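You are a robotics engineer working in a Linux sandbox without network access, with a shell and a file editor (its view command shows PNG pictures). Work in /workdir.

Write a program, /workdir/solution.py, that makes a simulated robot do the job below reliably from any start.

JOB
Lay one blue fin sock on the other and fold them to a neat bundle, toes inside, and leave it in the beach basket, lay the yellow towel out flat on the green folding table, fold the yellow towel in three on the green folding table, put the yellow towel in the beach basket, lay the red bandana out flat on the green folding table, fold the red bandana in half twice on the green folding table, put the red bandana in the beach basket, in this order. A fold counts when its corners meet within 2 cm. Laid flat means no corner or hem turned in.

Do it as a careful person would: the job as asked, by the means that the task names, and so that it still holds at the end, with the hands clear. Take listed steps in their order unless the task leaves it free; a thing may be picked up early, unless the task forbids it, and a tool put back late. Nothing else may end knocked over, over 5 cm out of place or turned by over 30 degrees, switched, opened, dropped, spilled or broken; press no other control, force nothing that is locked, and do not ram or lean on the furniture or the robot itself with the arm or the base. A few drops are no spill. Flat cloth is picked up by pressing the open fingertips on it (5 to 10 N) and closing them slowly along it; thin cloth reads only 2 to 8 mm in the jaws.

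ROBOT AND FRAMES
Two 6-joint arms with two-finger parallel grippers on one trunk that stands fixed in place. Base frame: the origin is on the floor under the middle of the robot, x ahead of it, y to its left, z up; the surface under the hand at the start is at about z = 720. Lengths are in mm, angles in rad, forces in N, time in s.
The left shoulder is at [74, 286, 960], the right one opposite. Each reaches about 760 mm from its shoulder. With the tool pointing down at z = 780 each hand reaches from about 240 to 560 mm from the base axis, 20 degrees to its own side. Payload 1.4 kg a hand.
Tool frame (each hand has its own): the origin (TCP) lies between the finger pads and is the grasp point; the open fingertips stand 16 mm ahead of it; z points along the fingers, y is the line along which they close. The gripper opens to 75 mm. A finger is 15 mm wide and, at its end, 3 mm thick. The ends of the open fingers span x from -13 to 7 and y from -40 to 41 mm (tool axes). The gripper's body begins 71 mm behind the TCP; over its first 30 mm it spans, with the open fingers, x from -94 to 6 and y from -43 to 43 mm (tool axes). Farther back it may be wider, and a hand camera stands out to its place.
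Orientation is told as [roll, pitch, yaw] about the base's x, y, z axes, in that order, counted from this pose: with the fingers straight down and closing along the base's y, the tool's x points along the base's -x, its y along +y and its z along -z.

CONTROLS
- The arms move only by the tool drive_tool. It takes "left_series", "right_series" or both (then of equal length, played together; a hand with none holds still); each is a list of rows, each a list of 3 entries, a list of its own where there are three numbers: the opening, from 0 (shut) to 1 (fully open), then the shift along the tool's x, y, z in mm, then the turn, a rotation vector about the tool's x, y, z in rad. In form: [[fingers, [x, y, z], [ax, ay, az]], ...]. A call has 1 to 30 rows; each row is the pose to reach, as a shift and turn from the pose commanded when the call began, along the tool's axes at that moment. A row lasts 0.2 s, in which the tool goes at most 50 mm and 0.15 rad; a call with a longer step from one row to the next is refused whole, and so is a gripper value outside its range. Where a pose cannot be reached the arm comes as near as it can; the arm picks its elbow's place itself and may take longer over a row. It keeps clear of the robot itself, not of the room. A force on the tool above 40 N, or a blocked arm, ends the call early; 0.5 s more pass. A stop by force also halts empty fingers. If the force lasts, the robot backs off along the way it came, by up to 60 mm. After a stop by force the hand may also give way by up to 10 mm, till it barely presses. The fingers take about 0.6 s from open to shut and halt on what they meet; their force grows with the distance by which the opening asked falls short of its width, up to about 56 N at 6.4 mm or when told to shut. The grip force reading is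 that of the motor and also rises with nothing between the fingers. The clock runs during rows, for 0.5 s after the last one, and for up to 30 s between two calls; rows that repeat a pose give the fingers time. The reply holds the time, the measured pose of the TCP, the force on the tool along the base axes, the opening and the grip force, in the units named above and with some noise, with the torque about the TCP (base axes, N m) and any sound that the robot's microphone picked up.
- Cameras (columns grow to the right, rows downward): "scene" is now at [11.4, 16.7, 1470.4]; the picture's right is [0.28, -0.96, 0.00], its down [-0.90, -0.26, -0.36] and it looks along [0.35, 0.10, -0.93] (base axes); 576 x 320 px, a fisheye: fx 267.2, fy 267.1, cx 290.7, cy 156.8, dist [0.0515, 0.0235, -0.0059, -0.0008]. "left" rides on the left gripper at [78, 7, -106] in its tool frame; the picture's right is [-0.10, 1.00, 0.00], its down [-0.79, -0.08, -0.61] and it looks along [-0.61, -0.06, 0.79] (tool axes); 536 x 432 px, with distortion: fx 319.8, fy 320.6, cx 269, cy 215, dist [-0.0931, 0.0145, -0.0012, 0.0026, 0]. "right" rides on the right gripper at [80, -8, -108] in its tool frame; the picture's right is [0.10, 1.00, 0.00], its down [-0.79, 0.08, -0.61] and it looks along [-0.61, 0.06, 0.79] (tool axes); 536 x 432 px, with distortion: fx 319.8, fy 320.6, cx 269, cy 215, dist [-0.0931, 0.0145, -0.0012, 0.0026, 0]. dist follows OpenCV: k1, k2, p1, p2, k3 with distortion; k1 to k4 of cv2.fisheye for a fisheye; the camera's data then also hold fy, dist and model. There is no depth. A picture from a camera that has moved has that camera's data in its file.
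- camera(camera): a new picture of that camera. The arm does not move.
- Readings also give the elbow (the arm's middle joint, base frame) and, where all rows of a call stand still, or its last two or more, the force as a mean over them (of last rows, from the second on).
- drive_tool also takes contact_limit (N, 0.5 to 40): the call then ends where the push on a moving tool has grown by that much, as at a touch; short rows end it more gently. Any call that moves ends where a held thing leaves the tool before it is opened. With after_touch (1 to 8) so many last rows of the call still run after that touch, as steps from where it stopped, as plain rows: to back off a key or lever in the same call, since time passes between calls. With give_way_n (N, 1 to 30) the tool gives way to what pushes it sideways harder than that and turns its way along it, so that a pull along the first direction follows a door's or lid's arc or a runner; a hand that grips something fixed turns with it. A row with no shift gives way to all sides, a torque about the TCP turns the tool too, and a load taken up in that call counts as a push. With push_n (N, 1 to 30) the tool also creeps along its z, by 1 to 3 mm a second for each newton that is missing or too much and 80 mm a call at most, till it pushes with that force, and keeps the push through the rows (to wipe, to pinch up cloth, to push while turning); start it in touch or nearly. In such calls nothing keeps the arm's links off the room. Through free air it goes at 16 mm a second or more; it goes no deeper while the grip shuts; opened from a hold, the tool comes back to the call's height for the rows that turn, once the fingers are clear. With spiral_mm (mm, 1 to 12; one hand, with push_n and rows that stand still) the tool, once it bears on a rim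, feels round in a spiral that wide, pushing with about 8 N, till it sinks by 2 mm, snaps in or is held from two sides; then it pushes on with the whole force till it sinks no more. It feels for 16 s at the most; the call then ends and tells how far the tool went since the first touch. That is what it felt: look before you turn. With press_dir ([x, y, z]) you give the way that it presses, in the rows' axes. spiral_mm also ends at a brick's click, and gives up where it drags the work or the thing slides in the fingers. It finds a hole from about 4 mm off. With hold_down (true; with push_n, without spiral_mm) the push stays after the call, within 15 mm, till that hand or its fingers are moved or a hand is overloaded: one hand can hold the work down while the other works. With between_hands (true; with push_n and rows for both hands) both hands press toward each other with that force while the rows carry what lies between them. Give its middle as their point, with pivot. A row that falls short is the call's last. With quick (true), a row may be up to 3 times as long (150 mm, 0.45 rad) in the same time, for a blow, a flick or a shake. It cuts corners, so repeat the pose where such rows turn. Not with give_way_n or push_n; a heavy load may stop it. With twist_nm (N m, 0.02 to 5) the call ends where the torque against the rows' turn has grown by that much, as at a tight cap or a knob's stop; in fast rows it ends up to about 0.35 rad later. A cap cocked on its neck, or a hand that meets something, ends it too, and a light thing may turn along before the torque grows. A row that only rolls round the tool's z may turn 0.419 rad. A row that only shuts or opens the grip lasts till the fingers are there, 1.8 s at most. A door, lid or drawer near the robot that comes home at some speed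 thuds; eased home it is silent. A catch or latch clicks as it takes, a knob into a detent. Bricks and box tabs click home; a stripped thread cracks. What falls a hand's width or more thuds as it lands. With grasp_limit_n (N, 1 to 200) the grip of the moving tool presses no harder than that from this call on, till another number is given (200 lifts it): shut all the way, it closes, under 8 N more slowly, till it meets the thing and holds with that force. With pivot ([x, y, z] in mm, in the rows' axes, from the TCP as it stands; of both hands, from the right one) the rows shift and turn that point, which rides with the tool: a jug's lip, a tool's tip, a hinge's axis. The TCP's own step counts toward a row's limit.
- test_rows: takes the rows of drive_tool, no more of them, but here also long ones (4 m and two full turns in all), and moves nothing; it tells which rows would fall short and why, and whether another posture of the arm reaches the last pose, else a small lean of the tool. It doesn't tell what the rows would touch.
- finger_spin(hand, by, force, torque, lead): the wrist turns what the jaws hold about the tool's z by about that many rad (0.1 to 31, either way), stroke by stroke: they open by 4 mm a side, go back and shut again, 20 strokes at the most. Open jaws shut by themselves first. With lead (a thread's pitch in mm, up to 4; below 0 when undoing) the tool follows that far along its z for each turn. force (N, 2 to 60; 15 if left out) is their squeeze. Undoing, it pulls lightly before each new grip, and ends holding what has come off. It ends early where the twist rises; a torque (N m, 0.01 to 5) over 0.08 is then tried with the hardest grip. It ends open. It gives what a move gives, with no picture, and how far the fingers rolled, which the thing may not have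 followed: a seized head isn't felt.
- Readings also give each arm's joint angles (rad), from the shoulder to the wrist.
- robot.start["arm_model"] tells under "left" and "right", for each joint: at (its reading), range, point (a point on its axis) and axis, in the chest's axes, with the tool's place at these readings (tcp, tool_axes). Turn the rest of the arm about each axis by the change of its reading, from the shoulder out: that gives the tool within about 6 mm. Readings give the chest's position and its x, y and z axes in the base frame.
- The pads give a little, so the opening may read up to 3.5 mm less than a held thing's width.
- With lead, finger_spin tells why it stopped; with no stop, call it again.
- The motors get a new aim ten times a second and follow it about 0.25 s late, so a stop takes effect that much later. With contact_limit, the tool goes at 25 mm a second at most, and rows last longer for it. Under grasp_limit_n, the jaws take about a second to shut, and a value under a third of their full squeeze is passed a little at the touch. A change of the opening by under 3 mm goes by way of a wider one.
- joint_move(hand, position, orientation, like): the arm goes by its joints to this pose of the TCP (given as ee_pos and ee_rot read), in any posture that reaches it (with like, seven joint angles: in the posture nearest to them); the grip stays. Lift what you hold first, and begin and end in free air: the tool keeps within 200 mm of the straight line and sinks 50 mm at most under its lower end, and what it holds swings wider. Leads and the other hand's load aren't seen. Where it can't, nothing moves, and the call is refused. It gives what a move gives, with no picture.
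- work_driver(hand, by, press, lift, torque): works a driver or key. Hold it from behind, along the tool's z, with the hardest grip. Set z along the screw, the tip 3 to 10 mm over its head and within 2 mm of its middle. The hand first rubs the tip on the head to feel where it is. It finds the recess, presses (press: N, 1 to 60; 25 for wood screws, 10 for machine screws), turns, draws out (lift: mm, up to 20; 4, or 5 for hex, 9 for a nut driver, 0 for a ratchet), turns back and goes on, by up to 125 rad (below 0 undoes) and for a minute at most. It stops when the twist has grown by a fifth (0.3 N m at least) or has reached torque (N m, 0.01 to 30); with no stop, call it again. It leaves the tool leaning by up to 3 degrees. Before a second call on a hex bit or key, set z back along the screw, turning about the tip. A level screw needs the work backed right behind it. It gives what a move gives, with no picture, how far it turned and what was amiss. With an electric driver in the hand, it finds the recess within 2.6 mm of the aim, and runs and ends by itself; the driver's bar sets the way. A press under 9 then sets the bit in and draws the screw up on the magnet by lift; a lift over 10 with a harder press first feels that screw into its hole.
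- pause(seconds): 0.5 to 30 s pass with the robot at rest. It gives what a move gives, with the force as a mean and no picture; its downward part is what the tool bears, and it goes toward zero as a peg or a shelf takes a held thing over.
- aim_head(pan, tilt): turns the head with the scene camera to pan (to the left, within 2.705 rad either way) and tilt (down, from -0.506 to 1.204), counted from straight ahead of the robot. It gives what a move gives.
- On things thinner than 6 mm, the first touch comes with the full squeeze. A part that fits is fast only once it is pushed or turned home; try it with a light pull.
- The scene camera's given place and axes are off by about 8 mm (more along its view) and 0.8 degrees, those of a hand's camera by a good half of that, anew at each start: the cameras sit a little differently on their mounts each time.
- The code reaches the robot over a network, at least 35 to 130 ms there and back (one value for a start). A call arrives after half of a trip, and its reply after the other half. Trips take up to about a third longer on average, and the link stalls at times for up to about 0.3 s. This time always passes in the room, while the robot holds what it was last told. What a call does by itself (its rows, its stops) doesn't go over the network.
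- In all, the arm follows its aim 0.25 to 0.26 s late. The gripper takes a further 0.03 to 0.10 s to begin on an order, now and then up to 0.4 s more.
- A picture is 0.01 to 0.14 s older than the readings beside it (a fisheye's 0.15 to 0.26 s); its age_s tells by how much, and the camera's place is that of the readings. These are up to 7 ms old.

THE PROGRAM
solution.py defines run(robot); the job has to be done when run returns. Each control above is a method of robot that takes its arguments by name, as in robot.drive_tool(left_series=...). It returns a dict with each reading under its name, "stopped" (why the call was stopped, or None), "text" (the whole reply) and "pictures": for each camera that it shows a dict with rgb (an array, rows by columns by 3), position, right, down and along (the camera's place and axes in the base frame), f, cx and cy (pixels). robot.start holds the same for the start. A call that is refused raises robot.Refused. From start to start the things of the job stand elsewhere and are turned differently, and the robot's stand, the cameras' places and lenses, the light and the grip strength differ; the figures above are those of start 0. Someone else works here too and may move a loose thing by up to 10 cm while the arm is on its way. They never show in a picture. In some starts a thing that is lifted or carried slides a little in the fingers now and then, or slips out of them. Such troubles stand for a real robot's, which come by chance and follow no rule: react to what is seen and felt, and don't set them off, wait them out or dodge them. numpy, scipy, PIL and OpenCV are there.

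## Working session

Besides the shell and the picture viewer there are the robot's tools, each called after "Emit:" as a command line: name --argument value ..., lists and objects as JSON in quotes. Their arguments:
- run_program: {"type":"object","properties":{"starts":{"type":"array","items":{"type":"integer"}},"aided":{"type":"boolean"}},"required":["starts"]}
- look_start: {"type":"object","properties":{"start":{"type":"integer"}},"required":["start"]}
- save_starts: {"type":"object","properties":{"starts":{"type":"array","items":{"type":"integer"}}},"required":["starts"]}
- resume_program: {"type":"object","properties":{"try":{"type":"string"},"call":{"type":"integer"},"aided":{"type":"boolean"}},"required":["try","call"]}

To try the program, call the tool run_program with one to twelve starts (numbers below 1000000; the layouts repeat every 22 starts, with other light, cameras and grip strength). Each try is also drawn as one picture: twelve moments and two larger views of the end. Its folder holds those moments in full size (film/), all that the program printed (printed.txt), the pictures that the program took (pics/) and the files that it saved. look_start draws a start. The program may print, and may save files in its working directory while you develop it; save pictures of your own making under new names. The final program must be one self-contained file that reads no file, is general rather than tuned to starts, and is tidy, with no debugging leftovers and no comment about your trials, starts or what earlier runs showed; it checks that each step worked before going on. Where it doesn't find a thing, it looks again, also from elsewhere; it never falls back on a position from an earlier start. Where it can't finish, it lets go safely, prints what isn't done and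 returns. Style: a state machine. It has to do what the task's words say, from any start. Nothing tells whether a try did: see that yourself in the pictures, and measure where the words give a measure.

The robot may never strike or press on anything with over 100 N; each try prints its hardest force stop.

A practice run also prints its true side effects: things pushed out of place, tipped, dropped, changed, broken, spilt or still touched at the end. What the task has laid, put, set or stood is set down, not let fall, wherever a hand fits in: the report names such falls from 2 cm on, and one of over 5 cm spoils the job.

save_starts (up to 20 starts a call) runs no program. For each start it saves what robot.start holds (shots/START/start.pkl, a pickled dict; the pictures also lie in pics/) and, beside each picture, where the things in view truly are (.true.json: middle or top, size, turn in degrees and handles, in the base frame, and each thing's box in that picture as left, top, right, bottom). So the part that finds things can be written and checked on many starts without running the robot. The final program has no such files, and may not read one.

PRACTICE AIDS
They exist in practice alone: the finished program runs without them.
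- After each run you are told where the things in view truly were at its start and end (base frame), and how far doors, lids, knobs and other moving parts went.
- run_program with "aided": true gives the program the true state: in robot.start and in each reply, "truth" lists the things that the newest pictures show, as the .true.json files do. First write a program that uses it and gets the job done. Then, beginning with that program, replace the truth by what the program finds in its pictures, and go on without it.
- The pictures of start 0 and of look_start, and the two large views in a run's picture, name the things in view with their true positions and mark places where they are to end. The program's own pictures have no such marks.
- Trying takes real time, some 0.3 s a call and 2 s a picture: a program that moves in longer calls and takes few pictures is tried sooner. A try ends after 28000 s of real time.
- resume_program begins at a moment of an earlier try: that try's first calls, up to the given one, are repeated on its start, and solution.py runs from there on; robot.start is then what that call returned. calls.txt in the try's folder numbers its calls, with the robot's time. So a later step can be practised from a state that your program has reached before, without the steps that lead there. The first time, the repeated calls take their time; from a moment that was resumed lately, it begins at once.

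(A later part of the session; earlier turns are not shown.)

```bash
cd /workdir && cat src/k_fold.py src/l_job.py dev/exp22.py; cat dev/plan.txt
```

```text
# ---------------------------------------------------------------- folding towel and bandana

# The way of a hand through a fold: share of the stroke, of the arc's height, of the hand's turn and of its extra tilt.
FLIP = ((0.04, 0.17, 0.0, 0.3), (0.14, 0.57, 0.05, 0.8), (0.3, 1.0, 0.3, 1.0), (0.45, 1.0, 0.55, 1.0),
        (0.6, 1.0, 0.8, 1.0), (0.8, 0.62, 1.0, 0.7), (0.93, 0.2, 1.0, 0.3), (1.0, 0.0, 1.0, 0.0))
FLIP_TILT = 0.5
# The way of a hand that draws a folded cloth up to the basket and into it:
# ahead of its middle, aside from it, height, and turn.
DRAW_UP = ((130, -400, 25, 0.0), (90, -290, 25, 0.0), (82, -225, 100, 0.0))
DRAW_IN = ((82, -140, 100, 0.0), (72, -50, 80, 0.17), (37, 20, 60, 0.44), (-33, 60, 42, 0.7))


class Fold:
    """A fold in half: a cloth's two back corners are turned over onto the two front ones."""

    def __init__(self, quad, level):
        self.level, self.targets = level, {}
        for held, other in (quad.corners[:2], quad.corners[:1:-1]):
            along, back = sorted(other.sides, key=lambda side: abs(side @ quad.way))
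            self.targets[held] = other.point, along, -back

    def path(self, grips, starts, bites):
        """The path on which the hands, holding so far inside their corners, turn them over onto the targets."""
        steps = [{} for _ in FLIP]
        for hand, grip in grips.items():
            start, (point, along, way) = starts[hand], self.targets[grip.spot]
            across, back = sorted(grip.spot.sides, key=lambda side: side @ way)
            end = point + (bites[hand] @ across) * along - (bites[hand] @ back - 4) * way
            turn = wrap(heading(way) + heading(back) - heading(grip.spot.inward) - heading(grip.spot.closing(start)))
            arc = min(103.0, 0.45 * dist(end, start[:2]))
            for wishes, (gone, up, swung, nod) in zip(steps, FLIP):
                yaw = start[YAW] + swung * turn
                wishes[hand] = (start[:2] + gone * (end - start[:2]) + 8 * math.sin(math.pi * swung) * along,
                                max(self.level + 7 + up * arc, (1 - 2 * gone) * (start[Z] - TABLE_Z)), yaw,
                                (start[TILT] + 0.4 * nod) * direction(yaw))
        return clear_path(steps, starts), steps

    def plan(self):
        """The least strained grips, each hand leaning toward the other, and their strain; no grips if none will do."""
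        pairs, best = [], (math.inf, None)
        for spots in itertools.permutations(self.targets):
            pairs += itertools.product(*([Grip(hand, spot, pose, cost - 0.5 * abs(pose[TILT]) + abs(pose[TILT] - FLIP_TILT))
                                          for cost, pose in spot.options(hand, (FLIP_TILT,))
                                          if direction(pose[YAW]) @ self.targets[spot][1] > 0]
                                         for hand, spot in zip(HANDS, spots)))
        for pair in sorted(pairs, key=lambda pair: pair[0].cost + pair[1].cost)[:5]:
            grips = dict(zip(HANDS, pair))
            try:
                path, steps = self.path(grips, {hand: grip.pose for hand, grip in grips.items()},
                                        {hand: grip.spot.depth * grip.spot.inward for hand, grip in grips.items()})
            except Setback:
                continue
            strain = max(max(abs(pose[YAW] - wishes[hand][2]), 0.6 * dist(lean_of(pose), wishes[hand][3]))
                         for hand in HANDS for pose, wishes in zip(path[hand], steps))
            if strain < best[0] - 0.1 and balls_gap(pair[0].balls, pair[1].balls).min() > ARMS_APART:
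                best = strain, grips
        return best

    def make(self, handler, grips):
        rig = handler.rig
        bites = handler.take(grips, 1.0, self.level > handler.fabric.thickness)
        rig.move(self.path(grips, {hand: rig.pose(hand) for hand in HANDS}, bites)[0], 130, 0.8)
        note("arrived", [(rig.arms[h].width, (rig.arms[h].tip() - rig.pose(h)[:3]).round(), rig.pose(h)[3:6]) for h in HANDS], level=2)  # dbg
        handler.check_held(HANDS)
        shots(rig)  # dbg
        handler.bench.smooth_out({hand: unit(self.targets[grip.spot][2] - self.targets[grip.spot][1]) for hand, grip in grips.items()})
        shots(rig)  # dbg


class Pleat:
    """A fold in three: the cloth is lifted a third of the way from its back hem, and that line is laid on the front hem."""

    RIDGE = 17.0

    def __init__(self, quad, level):
        self.level, self.way, self.targets = 3 * level, quad.way, {}
        for back, front in (quad.corners[:2], quad.corners[:1:-1]):
            across = min(back.sides, key=lambda side: abs(side @ quad.way))
            self.targets[Flank(back.point + 0.34 * (front.point - back.point), quad.way, across)] = front

    def landing(self, spot, corner):
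        return corner.point + spot.INSET * spot.across - self.RIDGE * self.way

    def path(self, grips, starts):
        """The path on which the hands carry the line to a little before the hem."""
        steps = [{} for _ in FLIP]
        for hand, grip in grips.items():
            start, end = starts[hand], self.landing(grip.spot, self.targets[grip.spot]) - 15 * self.way
            for wishes, (gone, up, swung, _) in zip(steps, FLIP):
                yaw = start[YAW] + swung * wrap(heading(grip.spot.across) - start[YAW])
                wishes[hand] = (start[:2] + gone * (end - start[:2]), self.level + 8 + 98 * up, yaw, FLIP_TILT * direction(yaw))
        return clear_path(steps, starts)

    def plan(self):
        """The least strained grips and their strain; no grips if none will do."""
        grips, strain = {}, 0.0
        for hand, (spot, corner) in zip(HANDS, sorted(self.targets.items(), key=lambda target: -target[0].point[1])):
            yaw = heading(spot.across)
            poses = [pose for _, pose in spot.options(hand, (FLIP_TILT,)) if abs(wrap(pose[YAW] - yaw)) < 1]
            end = poise(hand, self.landing(spot, corner), self.level, yaw, FLIP_TILT * spot.across)
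            if not poses or end is None:
                return math.inf, None
            grips[hand] = Grip(hand, spot, poses[0], 0.0)
            strain = max(strain, abs(wrap(poses[0][YAW] - yaw)), 2 * dist(lean_of(end), FLIP_TILT * spot.across))
        return strain, grips

    def make(self, handler, grips):
        rig = handler.rig
        handler.take(grips, 1.0)
        rig.move(self.path(grips, {hand: rig.pose(hand) for hand in HANDS}), 130, 0.8)
        ends = {}
        for hand, grip in grips.items():
            pose, corner = rig.pose(hand), handler.closer(hand, self.targets[grip.spot])
            place = self.landing(grip.spot, corner) + pose[:2] - rig.arms[hand].tip()[:2]
            ends[hand] = place, self.level, pose[YAW], lean_of(pose)
        handler.both([ends], speed=80)
        handler.check_held(HANDS)
        shots(rig)  # dbg
        handler.bench.smooth_out({hand: self.way for hand in HANDS}, sweep=15)


class Folder(SheetHandler):
    """Folds the towel or the bandana and puts it away."""

    def __init__(self, bench, fabric, manner, berth):
        """The manner is Fold or Pleat. The berth is where the held corner ends up in the basket, in the terms of DRAW_IN."""
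        super().__init__(bench, fabric)
        self.manner, self.berth = manner, berth

    def size_before(self, index):
        """The cloth's size along and across the way of this fold, before it is made."""
        return (self.fabric.creases[index - 1].size if index else self.fabric.sides)[::-1]

    def fold(self, index):
        """Slides the cloth to where the hands can make this fold, makes it, or finds it made."""
        crease, patch, bench = self.fabric.creases[index], self.look().patch, self.bench
        way = turned(self.way, -SIDE[bench.basket_hand] * crease.turn)
        quad = Quad(patch, way, self.fabric.bite + 10 * (crease.layers - 1))
        note("QUAD", index, patch.centre.round(), heading(quad.way), quad.sides.round(), quad.nicks().round(), quad.dent(), true_local(self.fabric.colour, quad.points[1], quad.way))  # dbg
        if (abs(quad.excess(crease.size)) < np.tile(V["tol"], 2)).all():
            self.way = quad.way
            return DONE
        if abs(quad.excess(self.size_before(index))).max() > 28:
            self.remember([], diagonal=False)
            return UNDONE
        fold = self.manner(quad, crease.layers * self.fabric.thickness + crease.layers - 1)
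        turn = wrap(crease.toward - heading(quad.way))
        goal = np.array([min(crease.x, 465) if abs(turn) > 0.6 else crease.x, bench.midway(quad.sides[1] / 2 + 33)])
        strain, grips = fold.plan() if abs(turn) < 0.3 else (math.inf, None)
        if strain < (1.0 if abs(turn) < 0.1 and dist(goal, patch.centre) < 25 else 0.6):
            note("fold", index, strain)  # dbg
            fold.make(self, grips)
        else:
            self.slide(patch, goal + 10 * unit(goal - patch.centre), turn)
        return AGAIN

    def leading_corner(self, patch):
        """The corner of the last crease on the basket's side, and the way from the cloth's middle to it."""
        quad = Quad(patch, self.way, 45.0)
        corner = quad.corners[0 if self.bench.basket_hand == "left" else 3]
        return corner, heading(corner.point - patch.centre)

    def draw_in(self, corner, bearing, pad=0.0):
        """Pinches the corner that points toward this bearing, and draws the cloth over the rim to its berth."""
        bench, rig, hand = self.bench, self.rig, self.bench.basket_hand
        square = SIDE[hand] * math.pi / 2 + bench.basket.angle - bearing
        end_bearing = outward(hand, bench.by_basket(*self.berth[:2])) - square - SIDE[hand] * self.berth[3]
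        grips = [Grip(hand, corner, pose, cost + max(0.0, abs(pose[YAW] - end_bearing) - 1.5)) for cost, pose in corner.options(hand)]
        if not grips:
            raise Setback(f"the {self.fabric.name} lies out of reach")
        self.take({hand: min(grips, key=lambda grip: grip.cost)}, 0.5, dip=0.04, pad=pad)
        held = rig.pose(hand)

        def poses(marks):
            return [bench.over_rim(hand, poise(hand, bench.by_basket(*mark[:2]), max(mark[2], self.berth[2] * (mark[1] > 0)),
                                               held[YAW] + square + SIDE[hand] * mark[3])) for mark in marks]

        aside = (held[:2] - bench.basket.centre) @ bench.basket.axes[1] * SIDE[hand]
        approach, entry = ([mark for mark in marks if mark[1] > aside + 25] for marks in (DRAW_UP, DRAW_IN))
        rig.move({hand: [altered(held, height=25 if approach else 70)] + poses(approach)}, speed=100)
        self.check_held([hand])
        bench.track_basket()
        path = poses(entry + [self.berth])
        note("stow", square, [p[[0, 1, 2, 3]].round(1) for p in path[-2:]], dist(lean_of(path[-1]), 0))  # dbg
        rig.move({hand: path}, speed=100)
        self.check_held([hand])
        across = perp(direction(path[-1][YAW]))
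        bench.smooth_out({hand: across * np.sign(across @ (path[-1][:2] - bench.basket.centre))}, sweep=10)

    def stow(self):
        """Turns the folded cloth so that its leading corner points at the basket, or else draws it in."""
        bench, patch = self.bench, self.look().patch
        corner, bearing = self.leading_corner(patch)
        entry = bench.by_basket(*DRAW_IN[0][:2])
        goal = np.array([np.clip(entry[0], 440, 520), bench.middle])
        if abs(wrap(heading(entry - patch.centre) - bearing)) > 0.2 or patch.centre[0] < goal[0] - 80:
            turn = wrap(heading(entry - goal) - bearing)
            if not self.slides and self.plan_slide(patch, self.course(patch, goal, 0.6 * OVERTURN * turn))[1]:
                self.slides += 1
                self.slide(patch, goal, turn)
                return AGAIN
        self.draw_in(corner, bearing)
        return DONE

    def check_stowed(self):
        """Sees whether the cloth lies within the rim, and draws it further in if not."""
        bench = self.bench
        patches = bench.look_into_basket(self.fabric.colour)
        share = (bench.basket.inside(patches[0].cells()) > -15).mean() if patches else 0.0
        if patches: show("in" + self.fabric.name, patches[0].chart, [bench.basket.corners(), patches[0].outline], [], self.fabric.colour); note("IN", share, patches[0].area, Quad(patches[0], direction(0)).sides.round(), true_local(self.fabric.colour, bench.basket.centre, bench.basket.axes[0]))  # dbg
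        if share > 0.9:
            return DONE
        if share < 0.05:
            return UNDONE
        berth = bench.by_basket(*self.berth[:2])
        corners = [corner for corner in Quad(patches[0], self.way, 45.0).corners if bench.basket.inside(corner.point) > 35]
        if not corners:
            raise Setback(f"the {self.fabric.name} hangs over the basket's rim")
        corner = min(corners, key=lambda corner: dist(corner.point, berth))
        self.draw_in(corner, heading(corner.point - patches[0].centre), pad=self.berth[2] - 8)
        return AGAIN
# ---------------------------------------------------------------- the job

class State:
    """A step of the job: what looks and acts, how often it may, and which step to go back to if its start is spoilt."""

    def __init__(self, name, act, turns, back=None):
        self.name, self.act, self.turns, self.back = name, act, turns, back or name


def sheet_states(sheet, folds):
    name = sheet.fabric.name
    lay_out, stow = f"lay the {name} out flat", f"put the {name} in the basket"
    return [State(lay_out, sheet.lay_out, 40),
            *(State(f"fold the {name} {how}", functools.partial(sheet.fold, i), 20, lay_out) for i, how in enumerate(folds)),
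            State(stow, sheet.stow, 6),
            State(f"check the {name} in the basket", sheet.check_stowed, 5, stow)]


def job_states(bench):
    socks = SockHandler(bench)
    towel = Folder(bench, TOWEL, Pleat, berth=(-135, 72, 18, 0.75))
    bandana = Folder(bench, BANDANA, Fold, berth=(-85, 72, 36, 0.75))
    return [State("find the table and the basket", bench.set_up, 3),
            State("lay one sock on the other", socks.stack, 10),
            State("fold the toes in", lambda: socks.fold(0), 6),
            State("fold the cuffs over", lambda: socks.fold(1), 6),
            State("put the socks in the basket", socks.stow, 4),
            State("check the socks in the basket", socks.check_stowed, 4, "put the socks in the basket"),
            State("make room for the towel", bandana.make_room, 6),
            *sheet_states(towel, ["in three"]),
            *sheet_states(bandana, ["in half", "in half again"])]


def attempt(action):
    """Tells what an action tells, or None after a setback."""
    try:
        return action()
    except Setback as setback:
        print(f"Setback: {setback}")
        note("SETBACK", setback)  # dbg
        return None


def work_through(bench, states):
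    """Runs the state machine, and returns the states that it did not get through."""
    names, index = [state.name for state in states], 0
    while index < len(states) and states[index].turns:
        state = states[index]
        state.turns -= 1
        outcome = attempt(state.act)
        if outcome != AGAIN: note("STATE", state.name, {0: "DONE", 2: "UNDONE", None: "setback"}[outcome])  # dbg
        if outcome is None:
            attempt(bench.let_go)
        elif outcome == DONE:
            index += 1
        elif outcome == UNDONE:
            index = names.index(state.back)
    return names[index:]


def run(robot):
    bench = Bench(Rig(robot))
    left = work_through(bench, job_states(bench))
    attempt(bench.park)
    print("Not done: " + "; ".join(left) if left else "The job is done.")
PLAN=eval(open('/workdir/dev/plan.txt').read())
def experiment(robot):
    V.update(tol=(30,40),carry='across',pad=19,real=2400,do='STB'); V.update(PLAN.get('all',{})); V.update(PLAN.get(START,{})); open('variant.txt','w').write(str(PLAN.get(START,'')))
    b=setup(robot); S=job_states(b); st=[]
    if 'S' in V['do']: st+=S[1:6]
    else:
        for i in range(4):
            try: P=Handler(b,SOCKS).find()
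            except Setback: break
            for p in P:
                c=p.chart.grid[p.chart.depth(p.mask)>25]; c=c[c[:,0]<590]; toss(b,c[dist(c,p.centre).argmin()],SockHandler(b).berth())
            if len(P)==2: break
    if 'T' in V['do']: st+=S[6:12]
    if 'B' in V['do']:
        if 'T' not in V['do']:
            def away():
                p=Handler(b,TOWEL).find()[0]; h=OTHER[b.basket_hand]; s=Folder(b,TOWEL,None)
                if abs(p.outline[:,1]-b.middle).min()<285: e=np.array([300,SIDE[h]*min(450,(SIDE[h]*b.table.corners()[:,1]).max()-70)]); s.shift_heap(one_hand_grip(Bulk(p.centre,(1,0),3),[h]),e+[90,0],e)
                return DONE
            st+=[State('away',away,2)]
        st+=S[12:]
    note('LEFT',work_through(b,st)); b.park()
{'all':dict(real=2300),
0:dict(do='STB',carry='across'),1:dict(do='STB',carry='along'),3:dict(do='STB',carry='across'),7:dict(do='STB',carry='crease',pad=10),10:dict(do='STB',carry='tips',pad=10),4:dict(do='STB',carry='across',pad=8),
2:dict(do='SB',carry='along'),6:dict(do='SB',carry='crease',pad=10),8:dict(do='SB',carry='tips',pad=10),14:dict(do='SB',carry='across'),20:dict(do='SB',carry='along',pad=8),11:dict(do='SB',carry='across',pad=8)}
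```

```bash
cd /workdir && cat src/g_cloth.py src/h_socks.py src/j_socks.py
```

```text
# ---------------------------------------------------------------- towel and bandana: seeing

class Crease:
    """One fold of a cloth.

    It runs turned by so much from the fold before, and is made toward this heading, the cloth's middle lying at x.
    The cloth lies in so many layers before, and has this size along and across afterward.
    """

    def __init__(self, turn, toward, x, layers, size):
        self.turn, self.toward, self.x, self.layers, self.size = turn, toward, x, layers, size


class Fabric:
    """A kind of cloth: its colour, thickness and size, how deep a pinch must go at a corner, and its folds."""

    def __init__(self, name, colour, thickness, sides, bite, creases=()):
        self.name, self.colour, self.thickness, self.sides, self.bite = name, colour, thickness, sides, bite
        self.creases = creases


SOCKS = Fabric("sock", "blue", 5.0, (85.0, 390.0), 40.0)
TOWEL = Fabric("towel", "yellow", 5.0, (295.0, 497.0), 38.0, (Crease(math.pi, math.pi, 490.0, 1, (170.0, 300.0)),))
BANDANA = Fabric("bandana", "red", 2.0, (416.0, 416.0), 33.0,
                 (Crease(0.0, 0.0, 478.0, 1, (210.0, 418.0)), Crease(math.pi / 2, math.pi, 430.0, 2, (210.0, 210.0))))


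class Quad:
    """A flat or folded cloth as a four-sided shape, told along that one of its axes which lies nearest to a hint.

    Its corners run counter-clockwise from the back right one, and are fitted to the straight sides that meet there.
    """

    def __init__(self, patch, hint, bite=0.0):
        box = Rect.around(patch.outline)
        self.patch, self.way = patch, max([*box.axes, *-box.axes], key=lambda axis: axis @ hint)
        points = np.roll(box.corners(), -np.argmin(box.corners() @ (self.way + perp(self.way))), 0)
        self.corners = [HemCorner(points[i], unit([points[i - 1] - points[i], points[i - 3] - points[i]]), bite) for i in range(4)]
        for corner in self.corners:
            point = corner.sighted([patch])
            corner.point = (corner.point if point is None else point) + 4 * corner.inward
        self.points = np.array([corner.point for corner in self.corners])
        self.sides = dist(self.points, np.roll(self.points, -1, 0))

    def excess(self, size):
        """By how much each side is longer than in a rectangle of this size, along and across."""
        return self.sides - np.tile(size, 2)

    def nicks(self):
        """How far the cloth stays back from each corner."""
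        return np.array([((self.patch.outline - corner.point) @ corner.inward).min() for corner in self.corners])

    def dent(self):
        """How far the sides sink in between the corners."""
        ring = self.patch.outline[self.patch.real & (dist(self.patch.outline[:, None], self.points).min(1) > 45)]
        inward = perp(unit(np.roll(self.points, -1, 0) - self.points))
        return ((ring[:, None] - self.points) * inward).sum(-1).min(1).max(initial=0.0)


class Hold:
    """A place on a cloth's outline to pick it up by, and how much it is worth: most at a corner of its own."""

    def __init__(self, index, spot, worth):
        self.index, self.spot, self.point, self.worth = index, spot, spot.point, worth


class Sheet:
    """A cloth as it lies: which parts of its outline are its own hems and corners rather than folds."""

    def __init__(self, patch, fabric):
        self.patch, self.fabric = patch, fabric
        image = patch.chart.image
        self.pale = image.min(-1) / (image.max(-1) + 0.05)
        hems = self.beside_border() if fabric is BANDANA else self.square_to_stripes()
        self.hems = ndimage.uniform_filter1d(hems, 7, mode="wrap")
        self.tree = cKDTree(patch.outline)
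        self.corners = [(corner, self.freedom(corner)) for corner in patch.corners()]

    def inside(self, layer, depths):
        """A layer's values at these depths inside each point of the outline."""
        patch = self.patch
        normals = unit(ndimage.gaussian_filter1d(patch.normals, 3, axis=0, mode="wrap"))
        cells = patch.chart.cells(patch.outline[:, None] - normals[:, None] * np.asarray(depths)[:, None])
        return ndimage.map_coordinates(layer, [cells[..., 1], cells[..., 0]], order=1)

    def beside_border(self):
        pale = self.inside(self.pale, np.arange(5.0, 33.0))
        ridge = (pale[:, 7:-7] - np.maximum(pale[:, :-14], pale[:, 14:])).max(1)
        return np.clip((ndimage.uniform_filter1d(ridge, 7, mode="wrap") - 0.05) / 0.1, 0, 1)

    def square_to_stripes(self):
        patch, step = self.patch, self.patch.chart.step
        rows, cols = np.gradient(cv2.GaussianBlur(self.pale, (0, 0), 2 / step), step)
        slope = (cols + 1j * rows) * shrunk(patch.mask, 9 / step)
        grain = slope**4 / (abs(slope)**2 + 1e-9)
        real, imag, power = (self.inside(cv2.GaussianBlur(np.float32(layer), (0, 0), 22 / step), [25.0])[:, 0]
                             for layer in (grain.real, grain.imag, abs(grain)))
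        normals = unit(ndimage.gaussian_filter1d(patch.normals, 4, axis=0, mode="wrap")) @ [1, 1j]
        agreement = ((real + 1j * imag) / normals**4).real / (power + 1e-5)
        return np.clip((agreement - 0.35) / 0.4, 0, 1)

    def freedom(self, corner):
        """How sure it is that this is one of the cloth's own corners, lying free."""
        index = self.tree.query(corner.point)[1]
        legs = [self.hems[(index + way * np.arange(10, 26)) % len(self.hems)].mean() for way in (1, -1)]
        return float(corner.squareness()**0.4 * (0.1 + 0.9 * min(legs))**0.7 * (0.2 + 0.8 * max(legs)))

    def holds(self):
        patch, bite = self.patch, self.fabric.bite
        found = [Hold(self.tree.query(corner.point)[1], Spot(corner.point, corner.inward, bite, pointed=True), 0.2 + freedom)
                 for corner, freedom in self.corners]
        bend = (np.roll(patch.normals, 8, 0) * np.roll(patch.normals, -8, 0)).sum(1)
        for i in range(0, len(patch.outline), 8):
            if patch.real[i] and bend[i] > 0.75 and all(dist(c.point, patch.outline[i]) > 30 for c, _ in self.corners):
                inward = -patch.normals.take(range(i - 5, i + 6), 0, mode="wrap").mean(0)
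                found.append(Hold(i, Spot(patch.outline[i], inward, bite - 3), 0.1 + 0.35 * self.hems[i]))
        return found

    def hem_between(self, first, second):
        """How sure it is that one and the same hem runs between two places of the outline."""
        ring, count = self.patch.outline, len(self.hems)
        if (second - first) % count > count / 2:
            first, second = second, first
        run = np.arange(first, first + (second - first) % count + 1) % count
        detour = len(run) * Patch.SPACING / dist(ring[first], ring[second])
        return self.hems[run[8:-8]].mean()**2 * np.clip((1.16 - detour) / 0.1, 0, 1)

    def openness(self):
        return self.patch.area / math.prod(self.fabric.sides)

    def promise(self, a, b):
        """How open the cloth is likely to hang from these two holds."""
        span, short, long = dist(a.point, b.point), *self.fabric.sides
        if span < 170:
            return 0.0
        hem = self.hem_between(a.index, b.index)
        reach = np.clip((span / short - 0.35) / 0.5, 0, 1) * min(span / long, 1.0)**(0.7 * (1 - hem))
        return a.worth * b.worth * reach * (0.5 if span > 1.06 * long else 0.7 + 2.5 * hem)

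    def quad(self):
        """The cloth's shape, told along its longer axis and away from the robot."""
        box = Rect.around(self.patch.outline)
        axis = box.axes[int(box.size[1] > box.size[0] + 80)]
        return Quad(self.patch, axis * math.copysign(1.0, axis[0]), self.fabric.bite)

    def flaw(self):
        """By how many mm the cloth fails to lie as a full rectangle with no corner or hem turned in."""
        quad = self.quad()
        note("FLAT", quad.excess(self.fabric.sides[::-1]).round(), quad.nicks().round(), quad.dent(), [round(f, 1) for c, f in self.corners], true_state(self.fabric.colour, quad.points))  # dbg
        return max(-quad.excess(self.fabric.sides[::-1]).min() - 14, quad.nicks().max() - 11, quad.dent() - 8)
# ---------------------------------------------------------------- socks: seeing

class Sock:
    """A flat sock: its outline, and two straight limbs that meet at the heel."""

    def __init__(self, patch):
        self.outline, self.centre, self.area = patch.outline, patch.centre, patch.area
        cells = patch.chart.grid[patch.mask]
        axis = np.linalg.eigh(np.cov(cells.T))[1][:, 1]
        run = (cells - patch.centre) @ axis
        limbs = []
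        for share in (run / run.max(), run / run.min()):
            way = axis * np.sign(share @ run)
            limb = cells[share > 0.1]
            for _ in range(3):
                back = (limb @ way).max() - limb @ way
                inner, outer = limb[(back > 90) & (back < 135)].mean(0), limb[(back > 15) & (back < 60)].mean(0)
                way = unit(outer - inner)
            back = (limb @ way).max() - limb @ way
            limbs.append(((back < 22).sum(), outer + way * ((limb - outer) @ way).max(), way))
        (_, self.toe, self.foot), (_, self.cuff, self.leg) = sorted(limbs, key=lambda limb: limb[0])
        self.ankle = cells[abs(run) < 12].mean(0)
        self.length = dist(self.toe, self.ankle) + dist(self.cuff, self.ankle)

    @staticmethod
    def shown_by(patch):
        """Whether a patch is long and narrow like one flat sock."""
        length = Rect.around(patch.outline).size.max()
        return length > 300 and 50 < patch.area / length < 100

    def moved(self, centre, turn=0.0):
        sock = copy.copy(self)
        for name in ("outline", "centre", "toe", "ankle", "cuff"):
            setattr(sock, name, centre + turned(getattr(self, name) - self.centre, turn))
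        sock.foot, sock.leg = turned(self.foot, turn), turned(self.leg, turn)
        return sock

    def matched(self, chart, gain):
        """This sock moved to where the cells under it add up to the greatest gain."""
        reach, best = int(0.3 * self.length / chart.step), (-math.inf, None)
        gain = np.pad(np.float32(gain)[::2, ::2], reach, constant_values=-0.5)
        for turn in np.radians(np.arange(-60, 60.1, 2.0)):
            stamp = np.zeros((2 * reach + 1,) * 2, np.float32)
            cv2.fillPoly(stamp, [np.int32(np.round(turned(self.outline - self.centre, turn) / (2 * chart.step) + reach))], 1)
            _, score, _, cell = cv2.minMaxLoc(cv2.matchTemplate(gain, stamp, cv2.TM_CCORR))
            if score > best[0]:
                best = score, self.moved(chart.low + 2 * chart.step * np.array(cell), turn)
        return best[1]

    def pair(self, chart, mask):
        """The two socks of this shape that together best fill the mask, whether they lie apart or overlap."""
        gain = np.where(mask, 1.0, -1.0 * chart.seen)
        socks = [self.matched(chart, gain)]
        for _ in range(3):
            socks = [socks[-1], self.matched(chart, np.where(mask & chart.polygon(socks[-1].outline), 0.05, gain))]
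        return socks

    def point(self, share):
        """The point of the middle line at this share of the way from toe to cuff."""
        marks = [0.0, dist(self.toe, self.ankle) / self.length, 1.0]
        return np.array([np.interp(share, marks, c) for c in np.transpose([self.toe, self.ankle, self.cuff])])

    def ends(self):
        """The spots at the toe and at the cuff."""
        return Spot(self.toe, -self.foot, 46.0, slack=0.6), Spot(self.cuff, -self.leg, 42.0, slack=0.6)
# ---------------------------------------------------------------- socks: handling

# The ways of a hand that carries a sock's end, and that folds it over: share of the stroke, and height.
FOLD_ARC = ((0.12, 30), (0.35, 55), (0.6, 55), (0.85, 28), (1.0, 8))
CARRY_ARC = ((0.0, 0.4), (0.25, 1.0), (0.8, 1.0), (1.0, 0.5), (1.0, 0.0))


def end_among(cells, like):
    """The tip of the strip of cloth that covers these cells about where that spot lies."""
    close = cells[dist(cells, like.point) < dist(cells, like.point).min() + 70]
    tip = close[close @ like.inward < (close @ like.inward).min() + 35].mean(0)
    inward = unit(unit(cells[dist(cells, tip) < 90].mean(0) - tip) + like.inward)
    return Spot(tip + ((close - tip) @ inward).min() * inward, inward, like.depth, like.slack)


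class SockHandler(Handler):
    """Pairs and folds the socks and puts them away."""

    def __init__(self, bench):
        super().__init__(bench, SOCKS)
        self.lower = None

    def look(self):
        """Finds the sock that is to lie below, and tells those ends of the other that do not lie on it yet."""
        patches = self.find()
        if self.lower is None:
            single = [patch for patch in patches if Sock.shown_by(patch)]
            if not single:
                raise Setback("no sock lies flat by itself")
            self.lower = Sock(max(single, key=lambda patch: patch.real.mean()))
        chart, mask = self.chart, np.any([patch.mask for patch in patches], axis=0)
        upper, self.lower = sorted(self.lower.pair(chart, mask), key=lambda sock: sock.centre @ (self.lower.foot + self.lower.leg))
        beside = shrunk(mask & ~chart.polygon(self.lower.outline), 11 / chart.step)
        cells, astray = chart.grid[grown(beside, 11 / chart.step)], {}
        for index, end in enumerate(upper.ends()):
            if (dist(cells, end.point) < 75).sum() * chart.step**2 > 1000:
                astray[index] = end_among(cells, end)
        show("socks", chart, [upper.outline, self.lower.outline], [[s.point for s in astray.values()], [s.point + 40 * s.inward for s in astray.values()]], "blue")  # dbg
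        note("SOCKS", [round(p.area) for p in patches], dist(upper.toe, self.lower.toe), dist(upper.cuff, self.lower.cuff), list(astray))  # dbg
        return astray

    def awkwardness(self, shift):
        """How hard it is to get at both ends of the lower sock once it is shifted so."""
        spots = [spot.shifted(shift) for spot in self.lower.ends()]
        grips = [one_hand_grip(spot) if spot.point[0] > self.bench.near + 20 else None for spot in spots]
        return sum(100.0 if grip is None else grip.cost + max(0.0, 260 - grip.spot.point[0]) / 100
                   for grip in grips) + 0.6 * shift.any()

    def carry_end(self, spot, goal, height):
        """Takes a sock by the end at this spot, so high over the table, to lie as the goal does."""
        turn, plans = wrap(heading(goal.inward) - heading(spot.inward)), []
        for hand in HANDS:
            for cost, pose in spot.options(hand):
                start, end = spot.point + spot.depth * spot.inward, goal.point + (spot.depth - 6) * goal.inward
                path = [poise(hand, start + share * (end - start) + 0.35 * up**2 * (height - 15) * goal.inward, 14 + up * height,
                              pose[YAW] + share * turn, lean_of(pose)) for share, up in CARRY_ARC]
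                if all(step is not None for step in path):
                    strain = max(abs(path[-1][YAW] - pose[YAW] - turn), dist(lean_of(path[-1]), 0))
                    plans.append((Grip(hand, spot, pose, cost + strain), path))
        if not plans:
            raise Setback("the socks lie out of reach")
        grip, path = min(plans, key=lambda plan: plan[0].cost)
        self.take({grip.hand: grip}, 1.0)
        self.rig.move({grip.hand: path}, speed=130)
        self.check_held([grip.hand])
        self.bench.smooth_out({grip.hand: -goal.inward}, sweep=25)

    def stack(self):
        """Draws the lower sock into reach if need be, else lays the other's cuff on its cuff, else toe on toe."""
        astray = self.look()
        if not astray:
            return DONE
        cuff = self.lower.ends()[1]
        shift = min((run * unit(cuff.point - self.lower.centre) for run in range(0, 240, 30)), key=self.awkwardness)
        if shift.any() and len(astray) == 2:
            self.carry_end(cuff, cuff.shifted(shift), 0.0)
        else:
            self.carry_end(astray[max(astray)], self.lower.ends()[max(astray)], 120.0)
        return AGAIN

    def turn_over(self, spot, target, level):
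        """Folds the end at this spot over, so that its tip comes to lie at the target, on cloth this high."""
        way = unit(target - spot.point)
        turn = 2 * wrap(heading(way) - heading(spot.inward))
        onward = turned(spot.inward, turn)
        grip = one_hand_grip(spot)
        if grip is None:
            raise Setback("the socks lie out of reach")
        hand = grip.hand
        self.take({hand: grip}, 0.7, dip=0.07)
        pose = self.rig.pose(hand)
        stroke = target - (spot.depth - 10) * onward - pose[:2]
        self.rig.move({hand: [poise(hand, pose[:2] + share * stroke, level + rise, pose[YAW] + share * turn,
                                    (1 - share) * lean_of(pose)) for share, rise in FOLD_ARC]}, speed=110)
        self.check_held([hand])
        self.bench.smooth_out({hand: onward}, sweep=20)
        shots(self.rig, [hand])  # dbg

    def fold(self, index):
        """Folds one more toe (index 0) or cuff (1) over the pair's middle third, if one still sticks out."""
        patch, end = self.find()[0], self.lower.ends()[index]
        share, level = ((0.64, 16.0), (0.33, 22.0))[index]
        target, cells = self.lower.point(share), patch.cells()
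        out = cells[dist(cells, end.point) < dist(cells, target) - 100]
        show("sockfold", self.chart, [self.lower.outline], [[target], out[::40]], "blue"); note("SOCKFOLD", index, patch.area, len(out) * 4, Rect.around(patch.outline).size.round(), true_local("blue", patch.centre, self.lower.leg))  # dbg
        if len(out) * self.chart.step**2 < 1200:
            return DONE
        self.turn_over(end_among(out, end), target, level)
        return AGAIN

    def berth(self):
        """Where the bundle goes: into the basket's far outer corner, or its near inner one if that is out of reach."""
        bench = self.bench
        places = [bench.by_basket(*place) for place in ((115, 70), (70, 70), (-115, -65))]
        return next((place for place in places if dist(place, ARM_BASE[bench.basket_hand]) < 650), places[-1])

    def stow(self):
        """Grips the bundle and sets it down in the basket."""
        bench, rig, hand = self.bench, self.rig, self.bench.basket_hand
        patch, axis = self.find()[0], unit(self.lower.point(0.67) - self.lower.point(0.33))
        spot = Bulk(patch.centre, perp(axis), 0.8)
        dip = -0.04
        if V["carry"] == "along": spot = Bulk(patch.centre, axis, 0.8)  # dbg
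        if V["carry"] in ("crease", "tips"): w = self.lower.leg if V["carry"] == "crease" else -axis; spot = end_among(patch.cells(), Spot(patch.centre + 70 * w, -w, 60, 0.4)); dip = 0.1  # dbg
        grip = one_hand_grip(spot, [hand])
        if grip is None:
            raise Setback("the socks lie out of reach")
        self.take({hand: grip}, dip=dip, pad=V["pad"])
        held = rig.pose(hand)
        rig.move({hand: [poise(hand, place, 170, held[YAW]) for place in (held[:2], self.berth())]}, speed=150)
        bench.track_basket()
        place, offset = self.berth(), held[:2] - patch.centre
        rig.move({hand: [bench.over_rim(hand, poise(hand, place + share * offset, height, held[YAW]))
                         for share, height in ((-1.0, 130), (0.0, 70), (1.0, 18))]}, speed=110)
        self.check_held([hand])
        bench.release([hand], gap=45)
        return DONE

    def check_stowed(self):
        bench = self.bench
        patches = bench.look_into_basket(self.fabric.colour)
        if patches: show("insock", patches[0].chart, [bench.basket.corners(), patches[0].outline], [], "blue"); note("IN", patches[0].area, Rect.around(patches[0].outline).size.round(), true_local("blue", bench.basket.centre, bench.basket.axes[0]))  # dbg
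        return DONE if patches and (bench.basket.inside(patches[0].cells()) > -15).mean() > 0.8 else UNDONE
```

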